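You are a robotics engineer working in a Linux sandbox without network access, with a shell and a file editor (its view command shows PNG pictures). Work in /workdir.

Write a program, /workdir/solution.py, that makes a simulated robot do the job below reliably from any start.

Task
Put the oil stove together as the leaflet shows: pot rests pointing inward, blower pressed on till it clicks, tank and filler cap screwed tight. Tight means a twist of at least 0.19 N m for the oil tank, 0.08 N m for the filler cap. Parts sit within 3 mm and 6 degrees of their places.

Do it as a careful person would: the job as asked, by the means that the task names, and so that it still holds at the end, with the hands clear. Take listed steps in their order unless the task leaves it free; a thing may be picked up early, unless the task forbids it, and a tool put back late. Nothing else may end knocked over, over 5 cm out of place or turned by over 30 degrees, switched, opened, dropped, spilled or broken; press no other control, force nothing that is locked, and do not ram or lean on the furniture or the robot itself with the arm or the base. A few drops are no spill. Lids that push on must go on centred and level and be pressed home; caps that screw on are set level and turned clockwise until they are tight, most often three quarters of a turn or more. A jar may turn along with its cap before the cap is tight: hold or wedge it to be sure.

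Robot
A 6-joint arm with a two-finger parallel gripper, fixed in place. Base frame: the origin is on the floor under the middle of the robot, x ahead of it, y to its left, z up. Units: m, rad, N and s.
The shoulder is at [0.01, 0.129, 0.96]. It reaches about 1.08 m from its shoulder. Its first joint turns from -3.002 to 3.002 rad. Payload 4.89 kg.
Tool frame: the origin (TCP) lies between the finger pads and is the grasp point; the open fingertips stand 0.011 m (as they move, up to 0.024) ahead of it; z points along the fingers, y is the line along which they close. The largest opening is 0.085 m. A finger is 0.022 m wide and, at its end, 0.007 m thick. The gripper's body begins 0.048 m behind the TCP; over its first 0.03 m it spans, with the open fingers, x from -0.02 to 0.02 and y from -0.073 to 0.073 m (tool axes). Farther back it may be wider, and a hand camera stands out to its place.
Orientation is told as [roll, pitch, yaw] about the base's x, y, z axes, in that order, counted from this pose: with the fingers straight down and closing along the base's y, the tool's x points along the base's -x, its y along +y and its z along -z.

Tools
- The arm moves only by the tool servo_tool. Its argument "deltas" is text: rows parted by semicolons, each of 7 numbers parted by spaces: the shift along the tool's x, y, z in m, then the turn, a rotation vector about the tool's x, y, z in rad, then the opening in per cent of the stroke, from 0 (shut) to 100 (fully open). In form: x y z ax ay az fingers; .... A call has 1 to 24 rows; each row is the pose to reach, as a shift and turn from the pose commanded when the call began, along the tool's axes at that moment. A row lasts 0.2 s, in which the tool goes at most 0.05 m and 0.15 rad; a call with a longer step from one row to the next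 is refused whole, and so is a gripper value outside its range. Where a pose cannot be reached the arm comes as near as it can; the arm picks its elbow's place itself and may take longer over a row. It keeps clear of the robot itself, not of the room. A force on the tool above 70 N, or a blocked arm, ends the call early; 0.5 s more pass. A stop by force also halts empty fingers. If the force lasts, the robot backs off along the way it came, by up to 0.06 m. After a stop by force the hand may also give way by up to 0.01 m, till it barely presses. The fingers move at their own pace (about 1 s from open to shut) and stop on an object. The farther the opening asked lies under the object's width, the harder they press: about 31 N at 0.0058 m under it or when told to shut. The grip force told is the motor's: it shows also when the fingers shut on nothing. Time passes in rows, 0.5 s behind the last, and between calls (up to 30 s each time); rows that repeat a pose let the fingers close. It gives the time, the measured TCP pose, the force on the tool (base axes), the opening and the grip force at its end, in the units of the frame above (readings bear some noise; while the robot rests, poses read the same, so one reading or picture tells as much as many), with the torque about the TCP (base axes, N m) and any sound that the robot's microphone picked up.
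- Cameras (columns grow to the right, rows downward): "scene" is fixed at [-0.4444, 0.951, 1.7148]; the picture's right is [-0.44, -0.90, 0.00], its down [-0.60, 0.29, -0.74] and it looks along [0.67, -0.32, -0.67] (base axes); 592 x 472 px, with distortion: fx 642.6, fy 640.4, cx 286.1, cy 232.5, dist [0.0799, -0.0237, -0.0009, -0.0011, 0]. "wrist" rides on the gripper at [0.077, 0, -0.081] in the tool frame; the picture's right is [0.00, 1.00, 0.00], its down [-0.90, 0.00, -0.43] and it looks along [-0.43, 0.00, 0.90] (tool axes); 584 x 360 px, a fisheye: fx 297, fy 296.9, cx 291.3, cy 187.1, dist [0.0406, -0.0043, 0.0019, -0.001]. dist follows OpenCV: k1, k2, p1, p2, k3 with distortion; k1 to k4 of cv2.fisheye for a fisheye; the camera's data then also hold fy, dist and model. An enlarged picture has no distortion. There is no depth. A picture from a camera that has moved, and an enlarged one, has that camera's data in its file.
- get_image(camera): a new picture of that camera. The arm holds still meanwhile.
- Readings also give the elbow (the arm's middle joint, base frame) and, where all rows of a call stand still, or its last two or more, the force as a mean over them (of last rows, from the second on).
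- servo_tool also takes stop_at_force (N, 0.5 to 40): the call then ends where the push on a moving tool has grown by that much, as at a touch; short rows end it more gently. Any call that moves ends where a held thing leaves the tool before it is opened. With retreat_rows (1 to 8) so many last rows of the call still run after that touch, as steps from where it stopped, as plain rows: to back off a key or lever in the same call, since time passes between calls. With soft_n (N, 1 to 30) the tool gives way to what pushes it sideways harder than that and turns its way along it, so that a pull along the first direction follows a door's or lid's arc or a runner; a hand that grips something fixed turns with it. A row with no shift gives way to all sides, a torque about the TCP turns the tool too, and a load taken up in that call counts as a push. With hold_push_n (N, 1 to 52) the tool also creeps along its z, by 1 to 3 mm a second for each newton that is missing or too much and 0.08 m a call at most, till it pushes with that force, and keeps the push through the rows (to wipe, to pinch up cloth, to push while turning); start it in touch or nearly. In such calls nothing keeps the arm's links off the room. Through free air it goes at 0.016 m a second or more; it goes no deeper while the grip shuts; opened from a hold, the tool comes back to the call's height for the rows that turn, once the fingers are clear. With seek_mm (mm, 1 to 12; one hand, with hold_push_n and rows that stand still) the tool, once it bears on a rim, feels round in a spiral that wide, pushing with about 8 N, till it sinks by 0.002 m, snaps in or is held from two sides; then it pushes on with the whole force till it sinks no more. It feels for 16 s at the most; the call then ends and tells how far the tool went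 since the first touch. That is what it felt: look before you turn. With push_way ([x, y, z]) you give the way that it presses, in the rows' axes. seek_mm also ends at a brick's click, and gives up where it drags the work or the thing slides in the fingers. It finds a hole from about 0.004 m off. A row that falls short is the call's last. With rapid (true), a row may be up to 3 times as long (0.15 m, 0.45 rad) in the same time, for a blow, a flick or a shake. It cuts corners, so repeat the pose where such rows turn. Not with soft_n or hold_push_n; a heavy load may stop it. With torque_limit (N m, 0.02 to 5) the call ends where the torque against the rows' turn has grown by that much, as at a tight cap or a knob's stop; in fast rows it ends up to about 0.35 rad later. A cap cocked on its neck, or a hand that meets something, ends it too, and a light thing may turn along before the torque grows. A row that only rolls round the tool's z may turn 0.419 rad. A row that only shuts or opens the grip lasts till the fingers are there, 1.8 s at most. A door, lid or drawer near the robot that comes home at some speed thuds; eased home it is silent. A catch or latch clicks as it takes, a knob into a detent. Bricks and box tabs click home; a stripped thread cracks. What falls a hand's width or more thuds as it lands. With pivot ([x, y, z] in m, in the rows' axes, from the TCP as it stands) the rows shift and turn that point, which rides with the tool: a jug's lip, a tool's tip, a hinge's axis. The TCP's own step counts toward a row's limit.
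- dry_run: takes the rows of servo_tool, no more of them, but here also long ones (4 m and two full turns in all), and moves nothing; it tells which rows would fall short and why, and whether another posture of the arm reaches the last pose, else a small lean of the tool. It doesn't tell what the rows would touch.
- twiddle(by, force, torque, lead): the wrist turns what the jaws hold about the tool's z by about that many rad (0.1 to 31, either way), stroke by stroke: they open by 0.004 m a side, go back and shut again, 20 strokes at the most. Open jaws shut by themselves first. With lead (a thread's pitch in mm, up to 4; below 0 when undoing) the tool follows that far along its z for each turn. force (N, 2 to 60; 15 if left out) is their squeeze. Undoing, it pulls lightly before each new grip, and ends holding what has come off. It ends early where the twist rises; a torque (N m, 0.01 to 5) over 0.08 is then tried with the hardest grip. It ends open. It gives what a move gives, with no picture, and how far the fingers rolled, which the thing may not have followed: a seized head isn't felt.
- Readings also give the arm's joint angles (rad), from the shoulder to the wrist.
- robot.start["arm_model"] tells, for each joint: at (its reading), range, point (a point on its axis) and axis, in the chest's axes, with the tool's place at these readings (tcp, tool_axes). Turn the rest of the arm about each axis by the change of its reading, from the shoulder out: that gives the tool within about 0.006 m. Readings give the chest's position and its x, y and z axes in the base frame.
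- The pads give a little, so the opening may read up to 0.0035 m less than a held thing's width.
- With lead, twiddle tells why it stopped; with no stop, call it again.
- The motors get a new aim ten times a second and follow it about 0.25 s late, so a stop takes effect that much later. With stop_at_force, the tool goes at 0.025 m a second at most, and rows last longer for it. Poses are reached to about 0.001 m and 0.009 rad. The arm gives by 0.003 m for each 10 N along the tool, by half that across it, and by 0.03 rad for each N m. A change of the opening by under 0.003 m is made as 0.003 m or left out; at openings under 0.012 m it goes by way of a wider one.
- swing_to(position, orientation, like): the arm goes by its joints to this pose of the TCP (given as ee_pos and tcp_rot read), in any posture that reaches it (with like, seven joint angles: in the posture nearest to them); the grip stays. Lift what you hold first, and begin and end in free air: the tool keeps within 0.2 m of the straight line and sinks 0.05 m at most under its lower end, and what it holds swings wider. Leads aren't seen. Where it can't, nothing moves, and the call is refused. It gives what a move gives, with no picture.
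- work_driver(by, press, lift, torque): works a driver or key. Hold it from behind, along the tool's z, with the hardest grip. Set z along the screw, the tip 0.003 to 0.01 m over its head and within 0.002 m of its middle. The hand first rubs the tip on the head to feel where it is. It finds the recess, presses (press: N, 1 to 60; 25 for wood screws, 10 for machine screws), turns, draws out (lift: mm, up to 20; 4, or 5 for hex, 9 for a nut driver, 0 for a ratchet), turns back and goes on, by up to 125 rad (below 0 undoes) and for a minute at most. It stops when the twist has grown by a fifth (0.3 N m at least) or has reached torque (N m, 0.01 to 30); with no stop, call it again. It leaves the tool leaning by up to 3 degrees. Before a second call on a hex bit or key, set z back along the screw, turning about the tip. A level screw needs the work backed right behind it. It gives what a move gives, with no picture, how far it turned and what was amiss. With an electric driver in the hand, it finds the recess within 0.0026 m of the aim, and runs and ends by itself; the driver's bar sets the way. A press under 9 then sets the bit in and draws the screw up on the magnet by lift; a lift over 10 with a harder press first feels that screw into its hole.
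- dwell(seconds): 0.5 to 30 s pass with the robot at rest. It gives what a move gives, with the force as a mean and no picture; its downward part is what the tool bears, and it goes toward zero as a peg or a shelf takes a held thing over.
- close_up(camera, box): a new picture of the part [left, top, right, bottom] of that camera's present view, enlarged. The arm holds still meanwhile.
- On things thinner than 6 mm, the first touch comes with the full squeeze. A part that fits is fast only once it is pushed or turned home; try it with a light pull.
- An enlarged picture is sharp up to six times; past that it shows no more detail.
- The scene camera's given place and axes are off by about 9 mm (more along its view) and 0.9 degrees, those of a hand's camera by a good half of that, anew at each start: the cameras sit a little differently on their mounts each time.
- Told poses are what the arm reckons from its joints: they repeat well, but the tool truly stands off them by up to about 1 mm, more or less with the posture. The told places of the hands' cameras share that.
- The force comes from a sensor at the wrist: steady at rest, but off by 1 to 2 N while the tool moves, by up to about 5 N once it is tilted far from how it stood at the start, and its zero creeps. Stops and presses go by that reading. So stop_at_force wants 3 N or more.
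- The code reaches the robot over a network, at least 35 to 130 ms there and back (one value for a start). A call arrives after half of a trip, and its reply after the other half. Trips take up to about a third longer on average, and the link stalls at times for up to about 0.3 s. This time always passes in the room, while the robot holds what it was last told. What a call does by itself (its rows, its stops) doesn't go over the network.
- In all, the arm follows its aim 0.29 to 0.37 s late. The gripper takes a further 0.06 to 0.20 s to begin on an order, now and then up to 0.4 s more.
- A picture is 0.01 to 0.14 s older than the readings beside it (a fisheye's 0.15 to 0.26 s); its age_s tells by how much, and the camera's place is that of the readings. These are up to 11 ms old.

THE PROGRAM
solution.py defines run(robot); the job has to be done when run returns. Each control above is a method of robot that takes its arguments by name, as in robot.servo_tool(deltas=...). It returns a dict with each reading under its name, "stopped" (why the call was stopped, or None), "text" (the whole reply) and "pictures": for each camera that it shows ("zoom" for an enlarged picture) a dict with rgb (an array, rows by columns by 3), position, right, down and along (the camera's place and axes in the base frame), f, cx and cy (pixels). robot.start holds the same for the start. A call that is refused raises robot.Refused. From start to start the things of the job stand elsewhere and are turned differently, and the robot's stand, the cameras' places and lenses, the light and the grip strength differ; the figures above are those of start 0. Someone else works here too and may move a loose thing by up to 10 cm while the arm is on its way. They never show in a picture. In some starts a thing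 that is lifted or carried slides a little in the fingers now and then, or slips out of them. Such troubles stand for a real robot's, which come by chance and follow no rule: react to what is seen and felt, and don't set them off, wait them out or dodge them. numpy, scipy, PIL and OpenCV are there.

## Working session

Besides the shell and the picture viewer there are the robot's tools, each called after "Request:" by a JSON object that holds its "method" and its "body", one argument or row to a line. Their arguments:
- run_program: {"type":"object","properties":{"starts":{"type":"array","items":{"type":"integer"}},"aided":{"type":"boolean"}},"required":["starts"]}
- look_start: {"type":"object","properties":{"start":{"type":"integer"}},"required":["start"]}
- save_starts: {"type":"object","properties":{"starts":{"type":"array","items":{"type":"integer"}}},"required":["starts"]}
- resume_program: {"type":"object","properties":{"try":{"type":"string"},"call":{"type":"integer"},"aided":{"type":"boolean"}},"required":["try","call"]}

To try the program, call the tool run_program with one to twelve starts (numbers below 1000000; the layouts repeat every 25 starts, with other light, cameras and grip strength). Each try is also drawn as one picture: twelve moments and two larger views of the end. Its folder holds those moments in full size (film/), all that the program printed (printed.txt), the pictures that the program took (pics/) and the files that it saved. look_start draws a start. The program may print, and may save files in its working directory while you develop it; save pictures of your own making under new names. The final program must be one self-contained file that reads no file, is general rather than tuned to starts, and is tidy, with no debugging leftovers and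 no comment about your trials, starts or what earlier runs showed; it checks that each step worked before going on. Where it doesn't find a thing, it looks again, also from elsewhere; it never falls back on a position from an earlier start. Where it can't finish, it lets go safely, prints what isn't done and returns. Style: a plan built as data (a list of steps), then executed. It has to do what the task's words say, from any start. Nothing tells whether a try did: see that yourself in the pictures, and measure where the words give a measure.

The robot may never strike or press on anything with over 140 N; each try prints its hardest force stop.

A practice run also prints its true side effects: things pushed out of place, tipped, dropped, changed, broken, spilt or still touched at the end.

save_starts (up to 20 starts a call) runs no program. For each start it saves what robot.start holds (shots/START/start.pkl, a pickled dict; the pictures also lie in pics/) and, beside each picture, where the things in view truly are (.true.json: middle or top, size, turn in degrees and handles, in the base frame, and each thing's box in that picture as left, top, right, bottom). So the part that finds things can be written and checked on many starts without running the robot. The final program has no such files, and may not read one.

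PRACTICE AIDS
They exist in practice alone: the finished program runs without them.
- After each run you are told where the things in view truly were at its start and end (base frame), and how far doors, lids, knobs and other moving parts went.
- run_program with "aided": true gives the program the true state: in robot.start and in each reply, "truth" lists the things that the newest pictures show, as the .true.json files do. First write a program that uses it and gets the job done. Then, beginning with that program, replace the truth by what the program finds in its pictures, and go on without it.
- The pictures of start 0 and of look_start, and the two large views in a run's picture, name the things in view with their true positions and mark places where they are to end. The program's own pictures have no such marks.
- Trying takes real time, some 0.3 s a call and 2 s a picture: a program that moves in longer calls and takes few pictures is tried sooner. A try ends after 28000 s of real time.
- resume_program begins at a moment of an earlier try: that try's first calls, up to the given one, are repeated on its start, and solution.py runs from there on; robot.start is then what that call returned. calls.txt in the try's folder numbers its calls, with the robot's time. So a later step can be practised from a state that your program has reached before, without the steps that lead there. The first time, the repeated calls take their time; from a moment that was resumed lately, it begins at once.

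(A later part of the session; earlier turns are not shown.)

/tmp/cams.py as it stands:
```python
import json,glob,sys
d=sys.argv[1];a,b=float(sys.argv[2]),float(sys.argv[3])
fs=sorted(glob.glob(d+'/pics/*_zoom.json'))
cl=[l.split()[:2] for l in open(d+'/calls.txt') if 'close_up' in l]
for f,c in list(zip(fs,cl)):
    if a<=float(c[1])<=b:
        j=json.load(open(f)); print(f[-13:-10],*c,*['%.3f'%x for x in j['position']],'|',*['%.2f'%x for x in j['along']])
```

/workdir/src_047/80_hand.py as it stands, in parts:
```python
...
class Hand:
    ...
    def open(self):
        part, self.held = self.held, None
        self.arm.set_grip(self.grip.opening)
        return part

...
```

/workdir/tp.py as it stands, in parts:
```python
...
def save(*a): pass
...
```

Request:
{"method": "run_program", "body": {
  "starts": [13018,14101,15202,16316,17424,18519,19620,20711,21812,22917]
}}

```text
start 13018: the program ran to its end; ended at 891 s after 441 calls; force stops 0; side effects: none; picture: runs/071_start13018/film.png
truly, at the start (base frame, m): stove base middle [0.658, 0.487, 0.791], turned 46.0 degrees; air riser middle [0.347, 0.861, 0.775], turned 77.0 degrees; brass burner head middle [0.378, 0.65, 0.753], turned 128.0 degrees; flame sleeve middle [0.563, 0.752, 0.794], turned -10.0 degrees; pot rest middle [0.783, 0.391, 0.795], turned -147.0 degrees; pot rest middle [0.673, 0.239, 0.795], turned 90.0 degrees; pot rest middle [0.904, 0.208, 0.795], turned -128.0 degrees; pot rest middle [0.808, 0.238, 0.795], turned -110.0 degrees; battery blower middle [0.237, 0.794, 0.767], turned 33.0 degrees; oil tank middle [0.408, 0.534, 0.768], turned -67.0 degrees; filler cap middle [0.708, 0.303, 0.747], turned 131.0 degrees
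truly, at the end (base frame, m): stove base middle [0.658, 0.487, 0.791], turned 46.0 degrees; air riser middle [0.658, 0.487, 0.807], turned 40.0 degrees; brass burner head middle [0.658, 0.487, 0.842], turned 97.0 degrees; flame sleeve middle [0.658, 0.487, 0.826], turned -33.0 degrees; pot rest middle [0.613, 0.53, 0.852], turned 136.0 degrees; pot rest middle [0.703, 0.443, 0.852], turned -44.0 degrees; pot rest middle [0.615, 0.443, 0.852], turned -134.0 degrees; pot rest middle [0.701, 0.532, 0.852], turned 46.0 degrees; battery blower middle [0.543, 0.368, 0.813], turned -161.0 degrees; oil tank middle [0.773, 0.606, 0.882], turned -89.0 degrees; filler cap middle [0.773, 0.606, 0.926], turned 31.0 degrees
The stove is put together.

start 14101: the program ran to its end; ended at 649 s after 348 calls; force stops 0; side effects: none; picture: runs/071_start14101/film.png
truly, at the start (base frame, m): stove base middle [0.609, 0.552, 0.791], turned -48.0 degrees; air riser middle [0.415, 0.491, 0.775], turned -145.0 degrees; brass burner head middle [0.509, 0.788, 0.753], turned -41.0 degrees; flame sleeve middle [0.43, 0.974, 0.794], turned 11.0 degrees; pot rest middle [0.943, 0.544, 0.795], turned 122.0 degrees; pot rest middle [0.871, 0.435, 0.795], turned 133.0 degrees; pot rest middle [0.864, 0.327, 0.795], turned -29.0 degrees; pot rest middle [0.637, 0.275, 0.795], turned 15.0 degrees; battery blower middle [0.348, 0.779, 0.767], turned 87.0 degrees; oil tank middle [0.254, 0.672, 0.768], turned -98.0 degrees; filler cap middle [0.587, 0.324, 0.747], turned 113.0 degrees
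truly, at the end (base frame, m): stove base middle [0.609, 0.552, 0.791], turned -48.0 degrees; air riser middle [0.608, 0.551, 0.807], turned -148.0 degrees; brass burner head middle [0.608, 0.551, 0.842], turned 51.0 degrees; flame sleeve middle [0.487, 0.998, 0.794], turned 10.0 degrees; pot rest middle [0.624, 0.398, 0.795], turned 121.0 degrees; pot rest middle [0.871, 0.435, 0.795], turned 133.0 degrees; pot rest middle [0.864, 0.327, 0.795], turned -29.0 degrees; pot rest middle [0.637, 0.275, 0.795], turned 15.0 degrees; battery blower middle [0.348, 0.779, 0.767], turned 87.0 degrees; oil tank middle [0.254, 0.672, 0.768], turned -98.0 degrees; filler cap middle [0.587, 0.324, 0.747], turned 113.0 degrees
burner head into the riser: the head slipped out of the fingers
flame sleeve into the bowl: the sleeve is not in the fingers as it should be
flame sleeve into the bowl: the arm cannot get at the sleeve
flame sleeve into the bowl: the arm cannot get at the sleeve
flame sleeve into the bowl: the arm cannot get at the sleeve
flame sleeve into the bowl: the arm cannot get at the sleeve
flame sleeve into the bowl: the arm cannot get at the sleeve
flame sleeve into the bowl: the arm cannot get at the sleeve
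flame sleeve into the bowl: the arm cannot get at the sleeve
flame sleeve into the bowl: the arm cannot get at the sleeve
flame sleeve into the bowl: the arm cannot get at the sleeve
flame sleeve into the bowl: the arm cannot get at the sleeve
flame sleeve into the bowl: the arm cannot get at the sleeve
Not done: flame sleeve into the bowl; pot rest 1 into a socket, fin inward; pot rest 2 into a socket, fin inward; pot rest 3 into a socket, fin inward; pot rest 4 into a socket, fin inward; blower pressed onto the spigot; oil tank screwed onto the valve; filler cap screwed onto the tank

start 15202: the program ran to its end; ended at 975 s after 460 calls; force stops 0; side effects: none; picture: runs/071_start15202/film.png
truly, at the start (base frame, m): stove base middle [0.513, 0.554, 0.791], turned 53.0 degrees; air riser middle [0.177, 0.609, 0.775], turned -15.0 degrees; brass burner head middle [0.385, 0.688, 0.753], turned 32.0 degrees; flame sleeve middle [0.433, 0.807, 0.794], turned 171.0 degrees; pot rest middle [0.77, 0.527, 0.795], turned -74.0 degrees; pot rest middle [0.547, 0.258, 0.795], turned -82.0 degrees; pot rest middle [0.634, 0.378, 0.795], turned 39.0 degrees; pot rest middle [0.883, 0.43, 0.795], turned -49.0 degrees; battery blower middle [0.255, 0.692, 0.767], turned -62.0 degrees; oil tank middle [0.27, 0.916, 0.768], turned 74.0 degrees; filler cap middle [0.56, 0.343, 0.747], turned -20.0 degrees
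truly, at the end (base frame, m): stove base middle [0.513, 0.555, 0.791], turned 53.0 degrees; air riser middle [0.513, 0.555, 0.807], turned -45.0 degrees; brass burner head middle [0.514, 0.554, 0.842], turned 17.0 degrees; flame sleeve middle [0.513, 0.555, 0.826], turned 154.0 degrees; pot rest middle [0.475, 0.505, 0.852], turned -127.0 degrees; pot rest middle [0.463, 0.592, 0.852], turned 142.0 degrees; pot rest middle [0.562, 0.517, 0.852], turned -37.0 degrees; pot rest middle [0.551, 0.604, 0.852], turned 53.0 degrees; battery blower middle [0.413, 0.423, 0.813], turned -143.0 degrees; oil tank middle [0.613, 0.686, 0.882], turned 149.0 degrees; filler cap middle [0.613, 0.686, 0.926], turned -91.0 degrees
The stove is put together.

start 16316: the program ran to its end; ended at 982 s after 480 calls; force stops 0; side effects: none; picture: runs/071_start16316/film.png
truly, at the start (base frame, m): stove base middle [0.533, 0.471, 0.791], turned -45.0 degrees; air riser middle [0.139, 0.602, 0.775], turned 103.0 degrees; brass burner head middle [0.37, 0.398, 0.753], turned -69.0 degrees; flame sleeve middle [0.275, 0.784, 0.794], turned 152.0 degrees; pot rest middle [0.849, 0.174, 0.795], turned 168.0 degrees; pot rest middle [0.624, 0.115, 0.795], turned 7.0 degrees; pot rest middle [0.903, 0.404, 0.795], turned 104.0 degrees; pot rest middle [0.767, 0.467, 0.795], turned 168.0 degrees; battery blower middle [0.141, 0.737, 0.767], turned -1.0 degrees; oil tank middle [0.239, 0.565, 0.768], turned 25.0 degrees; filler cap middle [0.422, 0.338, 0.747], turned -159.0 degrees
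truly, at the end (base frame, m): stove base middle [0.533, 0.471, 0.791], turned -46.0 degrees; air riser middle [0.533, 0.471, 0.807], turned 66.0 degrees; brass burner head middle [0.533, 0.471, 0.842], turned -73.0 degrees; flame sleeve middle [0.533, 0.471, 0.826], turned 120.0 degrees; pot rest middle [0.489, 0.515, 0.852], turned 134.0 degrees; pot rest middle [0.578, 0.515, 0.852], turned 45.0 degrees; pot rest middle [0.577, 0.427, 0.852], turned -46.0 degrees; pot rest middle [0.489, 0.427, 0.852], turned -136.0 degrees; battery blower middle [0.417, 0.589, 0.813], turned 75.0 degrees; oil tank middle [0.649, 0.353, 0.882], turned -1.0 degrees; filler cap middle [0.649, 0.353, 0.926], turned 171.0 degrees
blower pressed onto the spigot: the blower slipped out of the fingers
The stove is put together.

start 17424: the program ran to its end; ended at 838 s after 409 calls; force stops 0; side effects: none; picture: runs/071_start17424/film.png
truly, at the start (base frame, m): stove base middle [0.603, 0.398, 0.791], turned 51.0 degrees; air riser middle [0.587, 0.628, 0.775], turned -51.0 degrees; brass burner head middle [0.389, 0.469, 0.753], turned -98.0 degrees; flame sleeve middle [0.399, 0.813, 0.794], turned -119.0 degrees; pot rest middle [0.634, 0.128, 0.795], turned -58.0 degrees; pot rest middle [0.721, 0.28, 0.795], turned -142.0 degrees; pot rest middle [0.832, 0.049, 0.795], turned 9.0 degrees; pot rest middle [0.69, 0.176, 0.795], turned -146.0 degrees; battery blower middle [0.235, 0.571, 0.767], turned 91.0 degrees; oil tank middle [0.308, 0.638, 0.768], turned 134.0 degrees; filler cap middle [0.819, 0.305, 0.747], turned -143.0 degrees
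truly, at the end (base frame, m): stove base middle [0.603, 0.398, 0.791], turned 51.0 degrees; air riser middle [0.603, 0.398, 0.807], turned -69.0 degrees; brass burner head middle [0.603, 0.399, 0.842], turned -121.0 degrees; flame sleeve middle [0.603, 0.398, 0.826], turned -144.0 degrees; pot rest middle [0.651, 0.359, 0.852], turned -40.0 degrees; pot rest middle [0.564, 0.35, 0.852], turned -130.0 degrees; pot rest middle [0.643, 0.446, 0.852], turned 51.0 degrees; pot rest middle [0.555, 0.437, 0.852], turned 141.0 degrees; battery blower middle [0.498, 0.27, 0.813], turned -145.0 degrees; oil tank middle [0.707, 0.525, 0.882], turned -40.0 degrees; filler cap middle [0.707, 0.525, 0.926], turned -153.0 degrees
The stove is put together.

start 18519: the program ran to its end; ended at 970 s after 472 calls; force stops 0; side effects: none; picture: runs/071_start18519/film.png
truly, at the start (base frame, m): stove base middle [0.627, 0.452, 0.791], turned 45.0 degrees; air riser middle [0.351, 0.602, 0.775], turned 41.0 degrees; brass burner head middle [0.41, 0.477, 0.753], turned 107.0 degrees; flame sleeve middle [0.397, 0.726, 0.794], turned -19.0 degrees; pot rest middle [0.845, 0.375, 0.795], turned -88.0 degrees; pot rest middle [0.839, 0.071, 0.795], turned 160.0 degrees; pot rest middle [0.632, 0.215, 0.795], turned 176.0 degrees; pot rest middle [1.008, 0.298, 0.795], turned -12.0 degrees; battery blower middle [0.182, 0.609, 0.767], turned -21.0 degrees; oil tank middle [0.466, 0.556, 0.768], turned -40.0 degrees; filler cap middle [0.734, 0.286, 0.747], turned -92.0 degrees
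truly, at the end (base frame, m): stove base middle [0.627, 0.452, 0.791], turned 45.0 degrees; air riser middle [0.627, 0.451, 0.807], turned 17.0 degrees; brass burner head middle [0.627, 0.452, 0.842], turned 98.0 degrees; flame sleeve middle [0.627, 0.451, 0.826], turned -51.0 degrees; pot rest middle [0.583, 0.407, 0.852], turned -135.0 degrees; pot rest middle [0.584, 0.496, 0.852], turned 135.0 degrees; pot rest middle [0.671, 0.408, 0.852], turned -45.0 degrees; pot rest middle [0.671, 0.496, 0.852], turned 45.0 degrees; battery blower middle [0.511, 0.335, 0.813], turned -150.0 degrees; oil tank middle [0.744, 0.568, 0.882], turned -76.0 degrees; filler cap middle [0.744, 0.568, 0.926], turned -175.0 degrees
pot rest 4 into a socket, fin inward: the pot rest slipped out of the fingers
The stove is put together.

start 19620: the program ran to its end; ended at 993 s after 465 calls; force stops 0; side effects: none; picture: runs/071_start19620/film.png
truly, at the start (base frame, m): stove base middle [0.474, 0.448, 0.791], turned 30.0 degrees; air riser middle [0.011, 0.74, 0.775], turned 137.0 degrees; brass burner head middle [0.193, 0.692, 0.753], turned 16.0 degrees; flame sleeve middle [0.307, 0.838, 0.794], turned 77.0 degrees; pot rest middle [0.791, 0.425, 0.795], turned 85.0 degrees; pot rest middle [0.695, 0.379, 0.795], turned 45.0 degrees; pot rest middle [0.676, 0.158, 0.795], turned -24.0 degrees; pot rest middle [0.811, 0.211, 0.795], turned -16.0 degrees; battery blower middle [0.287, 0.64, 0.767], turned 88.0 degrees; oil tank middle [0.173, 0.541, 0.768], turned -142.0 degrees; filler cap middle [0.543, 0.23, 0.747], turned -67.0 degrees; pot rest block middle [0.677, 0.239, 0.758], turned 45.0 degrees
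truly, at the end (base frame, m): stove base middle [0.474, 0.448, 0.791], turned 30.0 degrees; air riser middle [0.474, 0.449, 0.807], turned 49.0 degrees; brass burner head middle [0.474, 0.449, 0.842], turned -30.0 degrees; flame sleeve middle [0.473, 0.448, 0.826], turned 27.0 degrees; pot rest middle [0.527, 0.48, 0.852], turned 30.0 degrees; pot rest middle [0.442, 0.502, 0.852], turned 120.0 degrees; pot rest middle [0.505, 0.395, 0.852], turned -60.0 degrees; pot rest middle [0.42, 0.417, 0.852], turned -150.0 degrees; battery blower middle [0.331, 0.365, 0.813], turned -179.0 degrees; oil tank middle [0.616, 0.532, 0.882], turned -15.0 degrees; filler cap middle [0.616, 0.532, 0.926], turned -73.0 degrees
air riser onto the peg: the riser slipped out of the fingers
flame sleeve into the bowl: the sleeve slipped out of the fingers
The stove is put together.

start 20711: the program ran to its end; ended at 947 s after 450 calls; force stops 0; side effects: none; picture: runs/071_start20711/film.png
truly, at the start (base frame, m): stove base middle [0.681, 0.567, 0.791], turned -44.0 degrees; air riser middle [0.437, 0.742, 0.775], turned -95.0 degrees; brass burner head middle [0.353, 0.744, 0.753], turned -122.0 degrees; flame sleeve middle [0.499, 0.81, 0.794], turned 123.0 degrees; pot rest middle [0.849, 0.17, 0.795], turned 97.0 degrees; pot rest middle [0.663, 0.331, 0.795], turned 6.0 degrees; pot rest middle [0.705, 0.273, 0.795], turned 56.0 degrees; pot rest middle [0.959, 0.562, 0.795], turned 65.0 degrees; battery blower middle [0.503, 0.501, 0.767], turned 142.0 degrees; oil tank middle [0.343, 0.628, 0.768], turned -144.0 degrees; filler cap middle [0.908, 0.259, 0.747], turned -95.0 degrees
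truly, at the end (base frame, m): stove base middle [0.681, 0.567, 0.791], turned -44.0 degrees; air riser middle [0.68, 0.567, 0.807], turned -119.0 degrees; brass burner head middle [0.681, 0.567, 0.842], turned -151.0 degrees; flame sleeve middle [0.681, 0.566, 0.826], turned 67.0 degrees; pot rest middle [0.638, 0.522, 0.852], turned -134.0 degrees; pot rest middle [0.636, 0.611, 0.852], turned 136.0 degrees; pot rest middle [0.726, 0.524, 0.852], turned -44.0 degrees; pot rest middle [0.724, 0.612, 0.852], turned 46.0 degrees; battery blower middle [0.562, 0.682, 0.813], turned -110.0 degrees; oil tank middle [0.8, 0.453, 0.882], turned 10.0 degrees; filler cap middle [0.8, 0.453, 0.926], turned -102.0 degrees
blower pressed onto the spigot: the blower is not as it was
The stove is put together.

start 21812: the program ran to its end; ended at 1025 s after 470 calls; force stops 0; side effects: none; picture: runs/071_start21812/film.png
truly, at the start (base frame, m): stove base middle [0.72, -0.327, 0.791], turned -133.0 degrees; air riser middle [0.826, -0.032, 0.775], turned 147.0 degrees; brass burner head middle [0.674, -0.132, 0.753], turned 174.0 degrees; flame sleeve middle [0.904, -0.11, 0.794], turned -56.0 degrees; pot rest middle [0.52, -0.754, 0.795], turned 100.0 degrees; pot rest middle [0.34, -0.572, 0.795], turned 0.0 degrees; pot rest middle [0.363, -0.396, 0.795], turned -177.0 degrees; pot rest middle [0.587, -0.566, 0.795], turned 140.0 degrees; battery blower middle [0.869, 0.085, 0.767], turned -34.0 degrees; oil tank middle [1.104, -0.247, 0.768], turned 26.0 degrees; filler cap middle [0.489, -0.306, 0.747], turned -132.0 degrees; pot rest block middle [0.45, -0.535, 0.758], turned -45.0 degrees
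truly, at the end (base frame, m): stove base middle [0.719, -0.327, 0.791], turned -133.0 degrees; air riser middle [0.719, -0.327, 0.807], turned 116.0 degrees; brass burner head middle [0.719, -0.327, 0.842], turned 162.0 degrees; flame sleeve middle [0.72, -0.326, 0.826], turned -64.0 degrees; pot rest middle [0.674, -0.284, 0.852], turned 137.0 degrees; pot rest middle [0.764, -0.369, 0.852], turned -43.0 degrees; pot rest middle [0.762, -0.281, 0.852], turned 47.0 degrees; pot rest middle [0.677, -0.372, 0.852], turned -133.0 degrees; battery blower middle [0.832, -0.206, 0.813], turned -51.0 degrees; oil tank middle [0.607, -0.447, 0.882], turned -47.0 degrees; filler cap middle [0.607, -0.447, 0.926], turned -153.0 degrees
The stove is put together.

start 22917: the program ran to its end; ended at 924 s after 437 calls; force stops 0; side effects: none; picture: runs/071_start22917/film.png
truly, at the start (base frame, m): stove base middle [0.548, -0.341, 0.791], turned -170.0 degrees; air riser middle [0.972, -0.167, 0.775], turned 171.0 degrees; brass burner head middle [0.876, -0.043, 0.753], turned -43.0 degrees; flame sleeve middle [0.863, -0.219, 0.794], turned 75.0 degrees; pot rest middle [0.402, -0.441, 0.774], turned 84.0 degrees; pot rest middle [0.271, -0.653, 0.795], turned 96.0 degrees; pot rest middle [0.452, -0.793, 0.795], turned 125.0 degrees; pot rest middle [0.685, -0.578, 0.795], turned -23.0 degrees; battery blower middle [0.81, 0.049, 0.767], turned -165.0 degrees; oil tank middle [0.733, -0.066, 0.768], turned -71.0 degrees; filler cap middle [0.245, -0.484, 0.747], turned -63.0 degrees
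truly, at the end (base frame, m): stove base middle [0.548, -0.341, 0.791], turned -170.0 degrees; air riser middle [0.548, -0.341, 0.807], turned 145.0 degrees; brass burner head middle [0.547, -0.341, 0.842], turned -80.0 degrees; flame sleeve middle [0.548, -0.34, 0.826], turned 50.0 degrees; pot rest middle [0.609, -0.33, 0.852], turned 10.0 degrees; pot rest middle [0.487, -0.352, 0.852], turned -170.0 degrees; pot rest middle [0.537, -0.279, 0.852], turned 101.0 degrees; pot rest middle [0.559, -0.402, 0.852], turned -79.0 degrees; battery blower middle [0.71, -0.311, 0.813], turned 86.0 degrees; oil tank middle [0.385, -0.37, 0.882], turned 116.0 degrees; filler cap middle [0.385, -0.37, 0.926], turned -70.0 degrees
The stove is put together.
```

```bash
cd /workdir; python /tmp/cams.py runs/071_start14101 190 400
```

```text
110 91 198.9 0.553 0.499 0.962 | 0.31 0.29 -0.91
116 96 215.1 0.455 0.734 0.889 | 0.31 0.30 -0.90
123 102 223.3 0.457 0.733 0.875 | 0.30 0.30 -0.90
131 109 235.3 0.444 0.670 1.062 | 0.29 0.51 -0.81
134 112 239.5 0.629 0.624 1.026 | -0.45 0.59 -0.68
137 115 244.2 0.437 0.658 1.090 | 0.11 0.20 -0.97
141 118 248.8 0.311 0.808 1.026 | 0.73 -0.09 -0.67
146 122 264.1 0.571 0.729 0.899 | -0.35 0.32 -0.88
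152 128 272.3 0.546 0.750 0.899 | -0.35 0.33 -0.88
157 132 285.1 0.552 0.499 0.978 | 0.32 0.29 -0.90
161 136 289.8 0.551 0.499 0.958 | 0.33 0.30 -0.90
170 144 302.5 0.551 0.499 0.977 | 0.33 0.29 -0.90
176 149 314.6 0.404 0.828 0.930 | -0.09 0.82 -0.57
183 156 324.4 0.410 0.853 0.909 | -0.15 0.81 -0.57
187 159 330.7 0.408 0.849 0.934 | -0.15 0.81 -0.57
190 162 337.2 0.407 0.845 0.959 | -0.15 0.81 -0.57
193 165 343.2 0.406 0.841 0.984 | -0.15 0.81 -0.57
197 168 350.1 0.404 0.837 1.008 | -0.15 0.81 -0.57
199 170 353.8 0.404 0.837 1.008 | -0.15 0.81 -0.57
201 172 358.1 0.404 0.837 1.008 | -0.15 0.81 -0.57
204 175 367.4 0.298 0.539 0.907 | 0.41 0.72 -0.56
216 186 390.7 0.330 0.788 1.062 | 0.19 0.55 -0.81
220 189 395.0 0.515 0.769 1.026 | -0.55 0.49 -0.67
223 192 399.6 0.308 0.719 1.089 | 0.08 0.22 -0.97
```

View /workdir/runs/071_start14101/film.png

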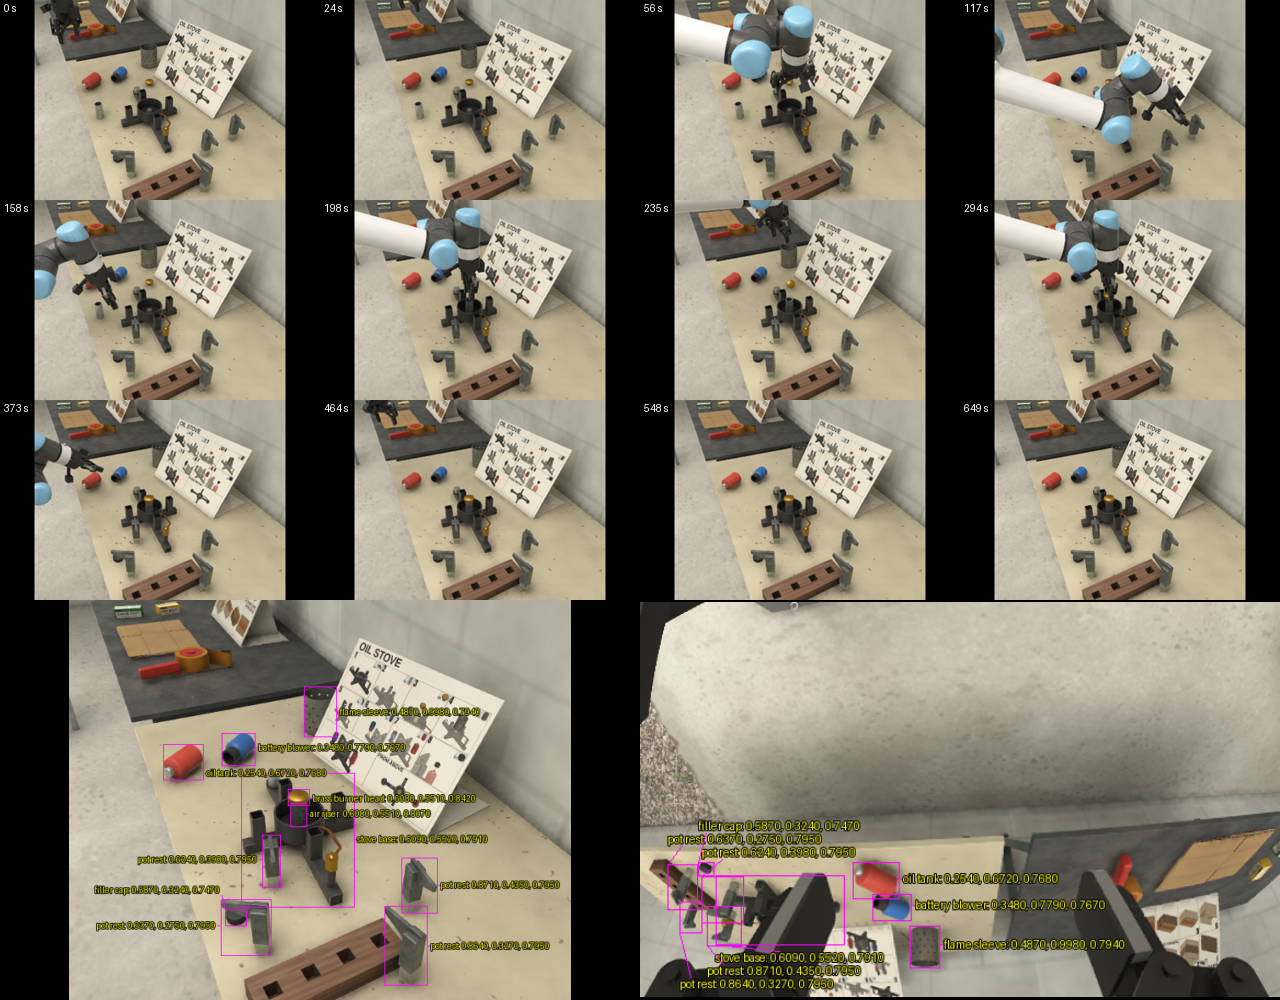

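```bash
cd /workdir; python - <<'E'
from PIL import Image
d='runs/071_start14101/pics/'
ims=[Image.open(d+f'{n}_zoom.png').convert('RGB') for n in (176,183,190,204,216,220)]
W=Image.new('RGB',(1200,800))
for i,im in enumerate(ims): W.paste(im.resize((400,400)),((i%3)*400,(i//3)*400))
W.save('v/c14101.png')
E
sed -n 144,158p runs/071_start14101/calls.txt | awk '{printf "%s %s %s; ",$1,$2,$4}'
```

```text
144 302.5 close_up; 145 306.3 servo_tool; 146 312.7 servo_tool; 147 313.5 servo_tool; 148 314.6 dwell; 149 314.6 close_up; 150 316.0 servo_tool; 151 318.9 servo_tool; 152 320.1 servo_tool; 153 321.2 dwell; 154 323.3 servo_tool; 155 324.3 dwell; 156 324.4 close_up; 157 329.6 servo_tool; 158 330.6 dwell; 
```

View /workdir/v/c14101.png

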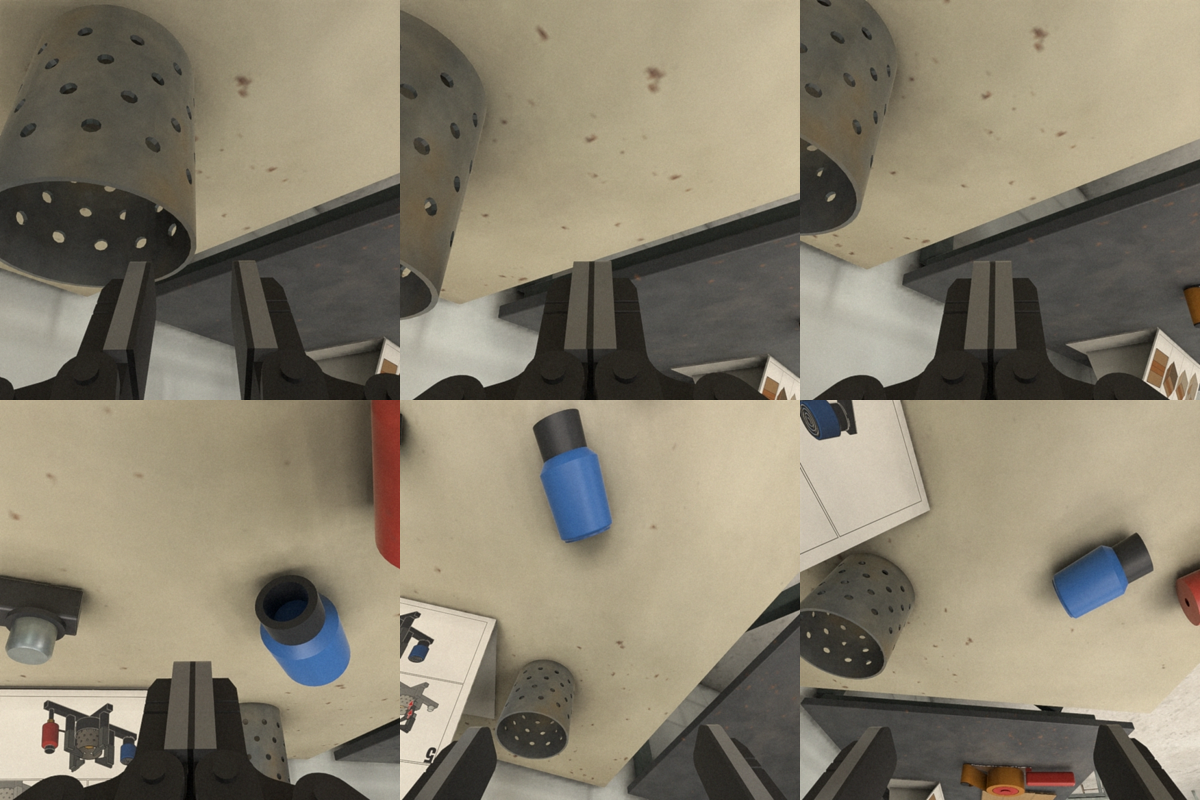

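```bash
cd /workdir; ls; cmp solution.py final_071.py && echo same; wc -l src/*; cat src/60_grasps.py
```

```text
base_fit.pkl
dev
final_049.py
final_050.py
final_054.py
final_062.py
final_071.py
grip.pkl
load.py
m2.py
m3.py
m4.py
meas.pkl
meas.py
mk.sh
mont.py
o1.txt
o2.txt
pics
runs
shots
solution.py
src
src_030
src_034
src_038
src_044
src_047
src_049
src_050
src_054
src_062
src_071
src_old
start0
t.py
t10.py
t11.py
t12.py
t13.py
t14.py
t15.py
t16.py
t17.py
t18.py
t2.py
t20.py
t21.py
t22.py
t23.py
t3.py
t4.py
t5.py
t6.py
t7.py
t8.py
t9.py
te.py
tp.py
tp_a.txt
tp_b.txt
tq.py
tq_a.txt
tq_b.txt
tr.py
ts.py
v
xlib.py
same
    95 src/10_geom.py
   236 src/20_shapes.py
   420 src/30_vision.py
   150 src/40_arm.py
   199 src/50_bench.py
   200 src/60_grasps.py
    38 src/70_plan.py
   188 src/80_hand.py
   244 src/85_eyes.py
   333 src/90_job.py
  2103 total


# -------------------------------------------------------------------------------------- grasps

CAMERA = np.array([0.077, 0, -0.081])
SPINS = 24
STEEPEST = 62 * DEG
HOVER = 6 * MM


class Grip:
    """One way to hold a part: the tool's pose in the part's frame, and the width between the pads."""

    def __init__(self, name, tool, width, cost=0.0):
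        shape = SHAPES[name]
        self.tool, self.width = tool, width
        self.opening = min(STROKE, width + (0.022 if width < 0.01 else 0.016))
        # How far the fingers draw back to be clear of the part.
        self.back = np.clip(fingertip(width) - apply(inv(tool), shape.corners)[:, 2].min() + 15 * MM, 0.04, 0.09)
        # Whether the camera looks along the part, and sees neither its lean nor what is under it.
        sight = apply(tool, CAMERA) - [0, 0, shape.centre[2]]
        self.blind = abs(sight[2]) > np.cos(22 * DEG) * norm(sight)
        self.cost = cost + 0.3 * self.blind


def grips(name, width, holds, places=(np.eye(4),), cost=0.0):
    """Grips at these (height on the part, depth between the pads), at all leans; early and deep ones cost least."""
    found, width = [], width * MM
    for (order, (height, bite)), place, degrees in itertools.product(enumerate(holds), places, range(-180, 180, 10)):
        tool = (place @ shift(z=height * MM) @ turn(y=degrees * DEG) @ FINGERS_DOWN
                @ shift(z=bite * MM - fingertip(width)))
        grip = Grip(name, tool, width, cost + 0.08 * order + 0.05 * max(12 - bite, 0))
        poses = np.array([tool @ shift(z=-part * grip.back) for part in np.linspace(0, 1, 6)])
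        spheres = spheres_at(poses, np.vstack(hand_spheres(grip.opening))).reshape(-1, 4)
        if np.min(SHAPES[name].distances(spheres[:, :3], spheres[:, 3] + 0.01) - spheres[:, 3]) > 3 * MM:
            found.append(grip)
    return found


BOTH_WAYS = (np.eye(4), turn(z=np.pi))
GRIPS = {
    "riser": grips("riser", 30, [(55, 15), (48, 10), (35, 6), (15, 8)]),
    "head": grips("head", 39.8, [(18.3, 12), (18.3, 8), (18.3, 4)]) + grips("head", 21.2, [(0, 4)], cost=0.8),
    "sleeve": (grips("sleeve", 2.4, [(94, 12)], [way @ shift(y=43.5 * MM) for way in BOTH_WAYS])
               + grips("sleeve", 2.4, [(96, 7)], [way @ shift(y=43.5 * MM) for way in BOTH_WAYS], 0.4)
               + grips("sleeve", 5, [(108, 13)], [way @ shift(y=42.3 * MM) for way in BOTH_WAYS], 0.7)),
    "pot rest": (grips("pot rest", 24.8, [(85, 15), (85, 8), (62, 6)], BOTH_WAYS)
                 + grips("pot rest", 24.8, [(52, 12), (54, 4)], [turn(z=90 * DEG) @ way for way in BOTH_WAYS], 0.4)
                 + grips("pot rest", 5.8, [(100, 12), (100, 6)], [shift(38 * MM) @ way for way in BOTH_WAYS], 0.8)),
    "blower": grips("blower", 54, [(58, 18), (52, 16), (52, 8), (72, 7), (40, 7)]),
    "tank": grips("tank", 56, [(56, 18), (46, 16), (46, 8), (64, 7), (28, 7), (12, 6)]),
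    "cap": grips("cap", 33.8, [(8, 5), (9, 4), (10, 3.5), (7.5, 8), (3, 3)]),
}


def spun(name, pose):
    """All the poses in which a part would look the same as in this one."""
    count = SPINS if is_round(name) else 1
    return np.array([pose @ turn(z=2 * np.pi * i / count) for i in range(count)])


@dataclass
class Move:
    """Taking a part, as it lies in the source pose, with this grip and leaving it in the goal pose."""
    cost: float
    grip: Grip
    source: np.ndarray
    goal: np.ndarray
    final: bool          # the goal is its seat
    stroke: float = 0.0  # how far the grip can turn it there


class Planner:
    """Chooses grips and resting places that the arm can reach without touching anything."""

    def __init__(self, bench):
        self.bench, self.kinematics = bench, bench.kinematics
        self.mishaps = []  # poses of the tool in which taking a part came to nothing, each with the cost of a repeat

    def costs(self, part, grip, poses, lift):
        """How awkward it is to take or leave the part in each of these poses; infinite if impossible."""
        tools = poses @ grip.tool
        tilts = np.arccos(np.clip(-tools[:, 2, 2], -1, 1))
        costs, usable = np.full(len(tools), np.inf), np.flatnonzero(tilts < STEEPEST)
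        if not len(usable):
            return costs
        tools = tools[usable]
        farther = tools.copy()
        farther[:, :2, 3] *= 1.005
        stages = np.array([tools, tools @ shift(z=-grip.back / 3), tools @ shift(z=-grip.back),
                           shift(z=lift) @ tools, farther])
        angles, within = self.kinematics.solve(stages, 0.03)
        angles = angles.reshape(5, -1, 6)
        within = within.reshape(5, -1).all(axis=0) & (np.ptp(angles, axis=0).max(axis=1) < 1)
        if within.any():
            spheres = [self.bench.robot_spheres(stages[stage, within], opening) for stage, opening in (
                (0, grip.opening), (1, grip.opening), (2, grip.opening), (0, grip.width), (3, grip.width))]
            room = self.bench.room(np.hstack(spheres), self.bench.besides(part))
            cost = tilts[usable[within]] + 0.05 * abs(angles[0, within, 5]) + 0.6 * np.exp(-abs(room) / (4 * MM))
            costs[usable[within]] = np.where(room > 2 * MM, cost, np.inf)
        return costs

    def takes(self, part, pose):
        """For each grip that can take the part from this pose: its cost, and the pose as it meets it."""
        poses, found = spun(part.name, pose), {}
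        if part.name in REVERSIBLE and lean(pose) > 0.2:
            poses = np.vstack([poses, end_for_end(part.name, poses)])
        for grip in GRIPS[part.name]:
            tools, costs = poses @ grip.tool, self.costs(part, grip, poses, LIFT) + grip.cost
            for tool, cost in self.mishaps:
                moved, leant = norm((tools - tool)[:, :3, 3], axis=1), norm((tools - tool)[:, :3, 2], axis=1)
                costs += cost * np.exp(-moved / 0.04 - leant) * (tools[:, :3, 1] @ tool[:3, 1]) ** 2
            if np.isfinite(costs.min()):
                found[grip] = costs.min(), poses[np.argmin(costs)]
        return found

    def best_move(self, part, takes, goals, lift, final):
        moves = []
        for grip, (cost, source) in takes.items():
            costs = self.costs(part, grip, goals, lift)
            if np.isfinite(costs.min()):
                moves.append(Move(cost + (1 + final) * costs.min(), grip, source, goals[np.argmin(costs)], final))
        return min(moves, key=lambda move: move.cost, default=None)

    def stroke(self, part, grip, seat, lift):
        """The longest clockwise turn that a grip can give a part on its seat: first pose, angle, cost."""
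        poses = spun(part.name, seat)[::-1]
        costs = self.costs(part, grip, poses, lift)
        runs = [np.argmin(np.r_[np.roll(np.isfinite(costs), -first), False]) for first in range(SPINS)]
        first, count = np.argmax(runs), max(runs)
        if count < 4:
            return seat, 0.0, np.inf
        return poses[first], (count - 1) * 2 * np.pi / SPINS, np.roll(costs, -first)[:count].mean() + 3 / count

    def seating(self, part, takes, seats, step):
        """The best move that brings the part straight to one of its seats, if there is one."""
        lift = step.entry + HOVER
        takes = {grip: take for grip, take in takes.items() if not grip.blind}
        if not step.twist:
            return self.best_move(part, takes, np.vstack([spun(part.name, seat) for seat in seats]), lift, True)
        moves = []
        for grip, (cost, source) in takes.items():
            if -grip.tool[2, 2] > np.cos(35 * DEG):
                goal, angle, turning = self.stroke(part, grip, seats[0], lift)
                if angle:
                    moves.append(Move(cost + 2 * turning, grip, source, goal, True, angle))
        return min(moves, key=lambda move: move.cost, default=None)

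    def resting_places(self, part, upright):
        """Sets of poses in which to set a part down: upright, or lying with its top rather towards the robot."""
        spots = self.bench.free_spots(part)
        if upright:
            for spot in spots[:4]:
                poses = np.vstack([spun(part.name, spot @ turn(z=yaw) @ stance(part.name, UPRIGHT))
                                   for yaw in headings(part.name, UPRIGHT, 12)])
                yield from [poses] if is_round(part.name) else [poses, *poses[::2, None]]
            return
        lying = [resting for resting in RESTING[part.name] if abs(resting[2, 2]) < 0.9]
        for spot, degrees, resting in itertools.product(spots[:3], (180, 125, -125, 80, -80), lying):
            yaw = degrees * DEG - np.arctan2(resting[1, 2], resting[0, 2])
            yield spun(part.name, self.kinematics.facing(spot[:3, 3]) @ turn(z=yaw) @ stance(part.name, resting))

    def next_move(self, part, takes, seats, step, rests=(0, 1, 2)):
        """The first move of the shortest way to a seat, with one of these numbers of rests on the bench."""
        for count in rests if takes else ():
            if count == 0 and (move := self.seating(part, takes, seats, step)):
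                return move
            for goals in self.resting_places(part, count == 1) if count else ():
                move = self.best_move(part, takes, goals, LIFT, False)
                if move and self.next_move(part, self.takes(part, move.goal), seats, step, range(count)):
                    return move
        return None

    def way_down(self, part, grip, source):
        """A move that gets a held part back onto the bench: where it came from if that is near, else anywhere."""
        near = [source[None]] if gap(source, part.pose)[0] < 2 * LIFT else []
        for goals in itertools.chain(near, self.resting_places(part, True), self.resting_places(part, False),
                                     [source[None]]):
            if move := self.best_move(part, {grip: (0.0, source)}, goals, LIFT, False):
                return move
        raise Setback(f"there is no place to set the {part.name} down")

    def dragging(self, part):
        """The way of the shut fingertips as they bear on top of a part and drag it towards free room."""
        skin, others, options = apply(part.pose, part.shape.skin), self.bench.besides(part), []
        top = skin[np.argmax(skin[:, 2] - 3 * norm((skin - apply(part.pose, part.shape.hub))[:, :2], axis=1))]
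        for yaw, spin, outward in itertools.product(np.arange(16) * np.pi / 8, (0, np.pi), (0, 20 * DEG)):
            facing = self.kinematics.facing(top)
            way = (facing @ turn(z=yaw))[:3, 0] * MM
            touch = facing @ turn(y=-outward) @ turn(z=yaw + spin) @ FINGERS_DOWN @ shift(z=-fingertip(0))
            tools = np.array([shift(*way * distance) @ touch for distance in range(-6, 31, 3)])
            if (self.kinematics.solve(tools, 0.03)[1].all()
                    and self.bench.room(self.bench.robot_spheres(tools[::4], 0.0), others).min() > 2 * MM):
                moved = np.array([shift(*way * distance) @ part.pose for distance in (5, 15, 25)])
                room = self.bench.room(spheres_at(moved, part.shape.spheres), others, top=False).mean()
                off_middle = norm(tools[-1, :2, 3] - self.bench.inner.mean(axis=0))
                options.append((room - 0.04 * off_middle - 5 * MM * outward, tools))
        if not options:
            raise Setback(f"the arm cannot get at the {part.name}")
        return max(options, key=lambda option: option[0])[1]
```

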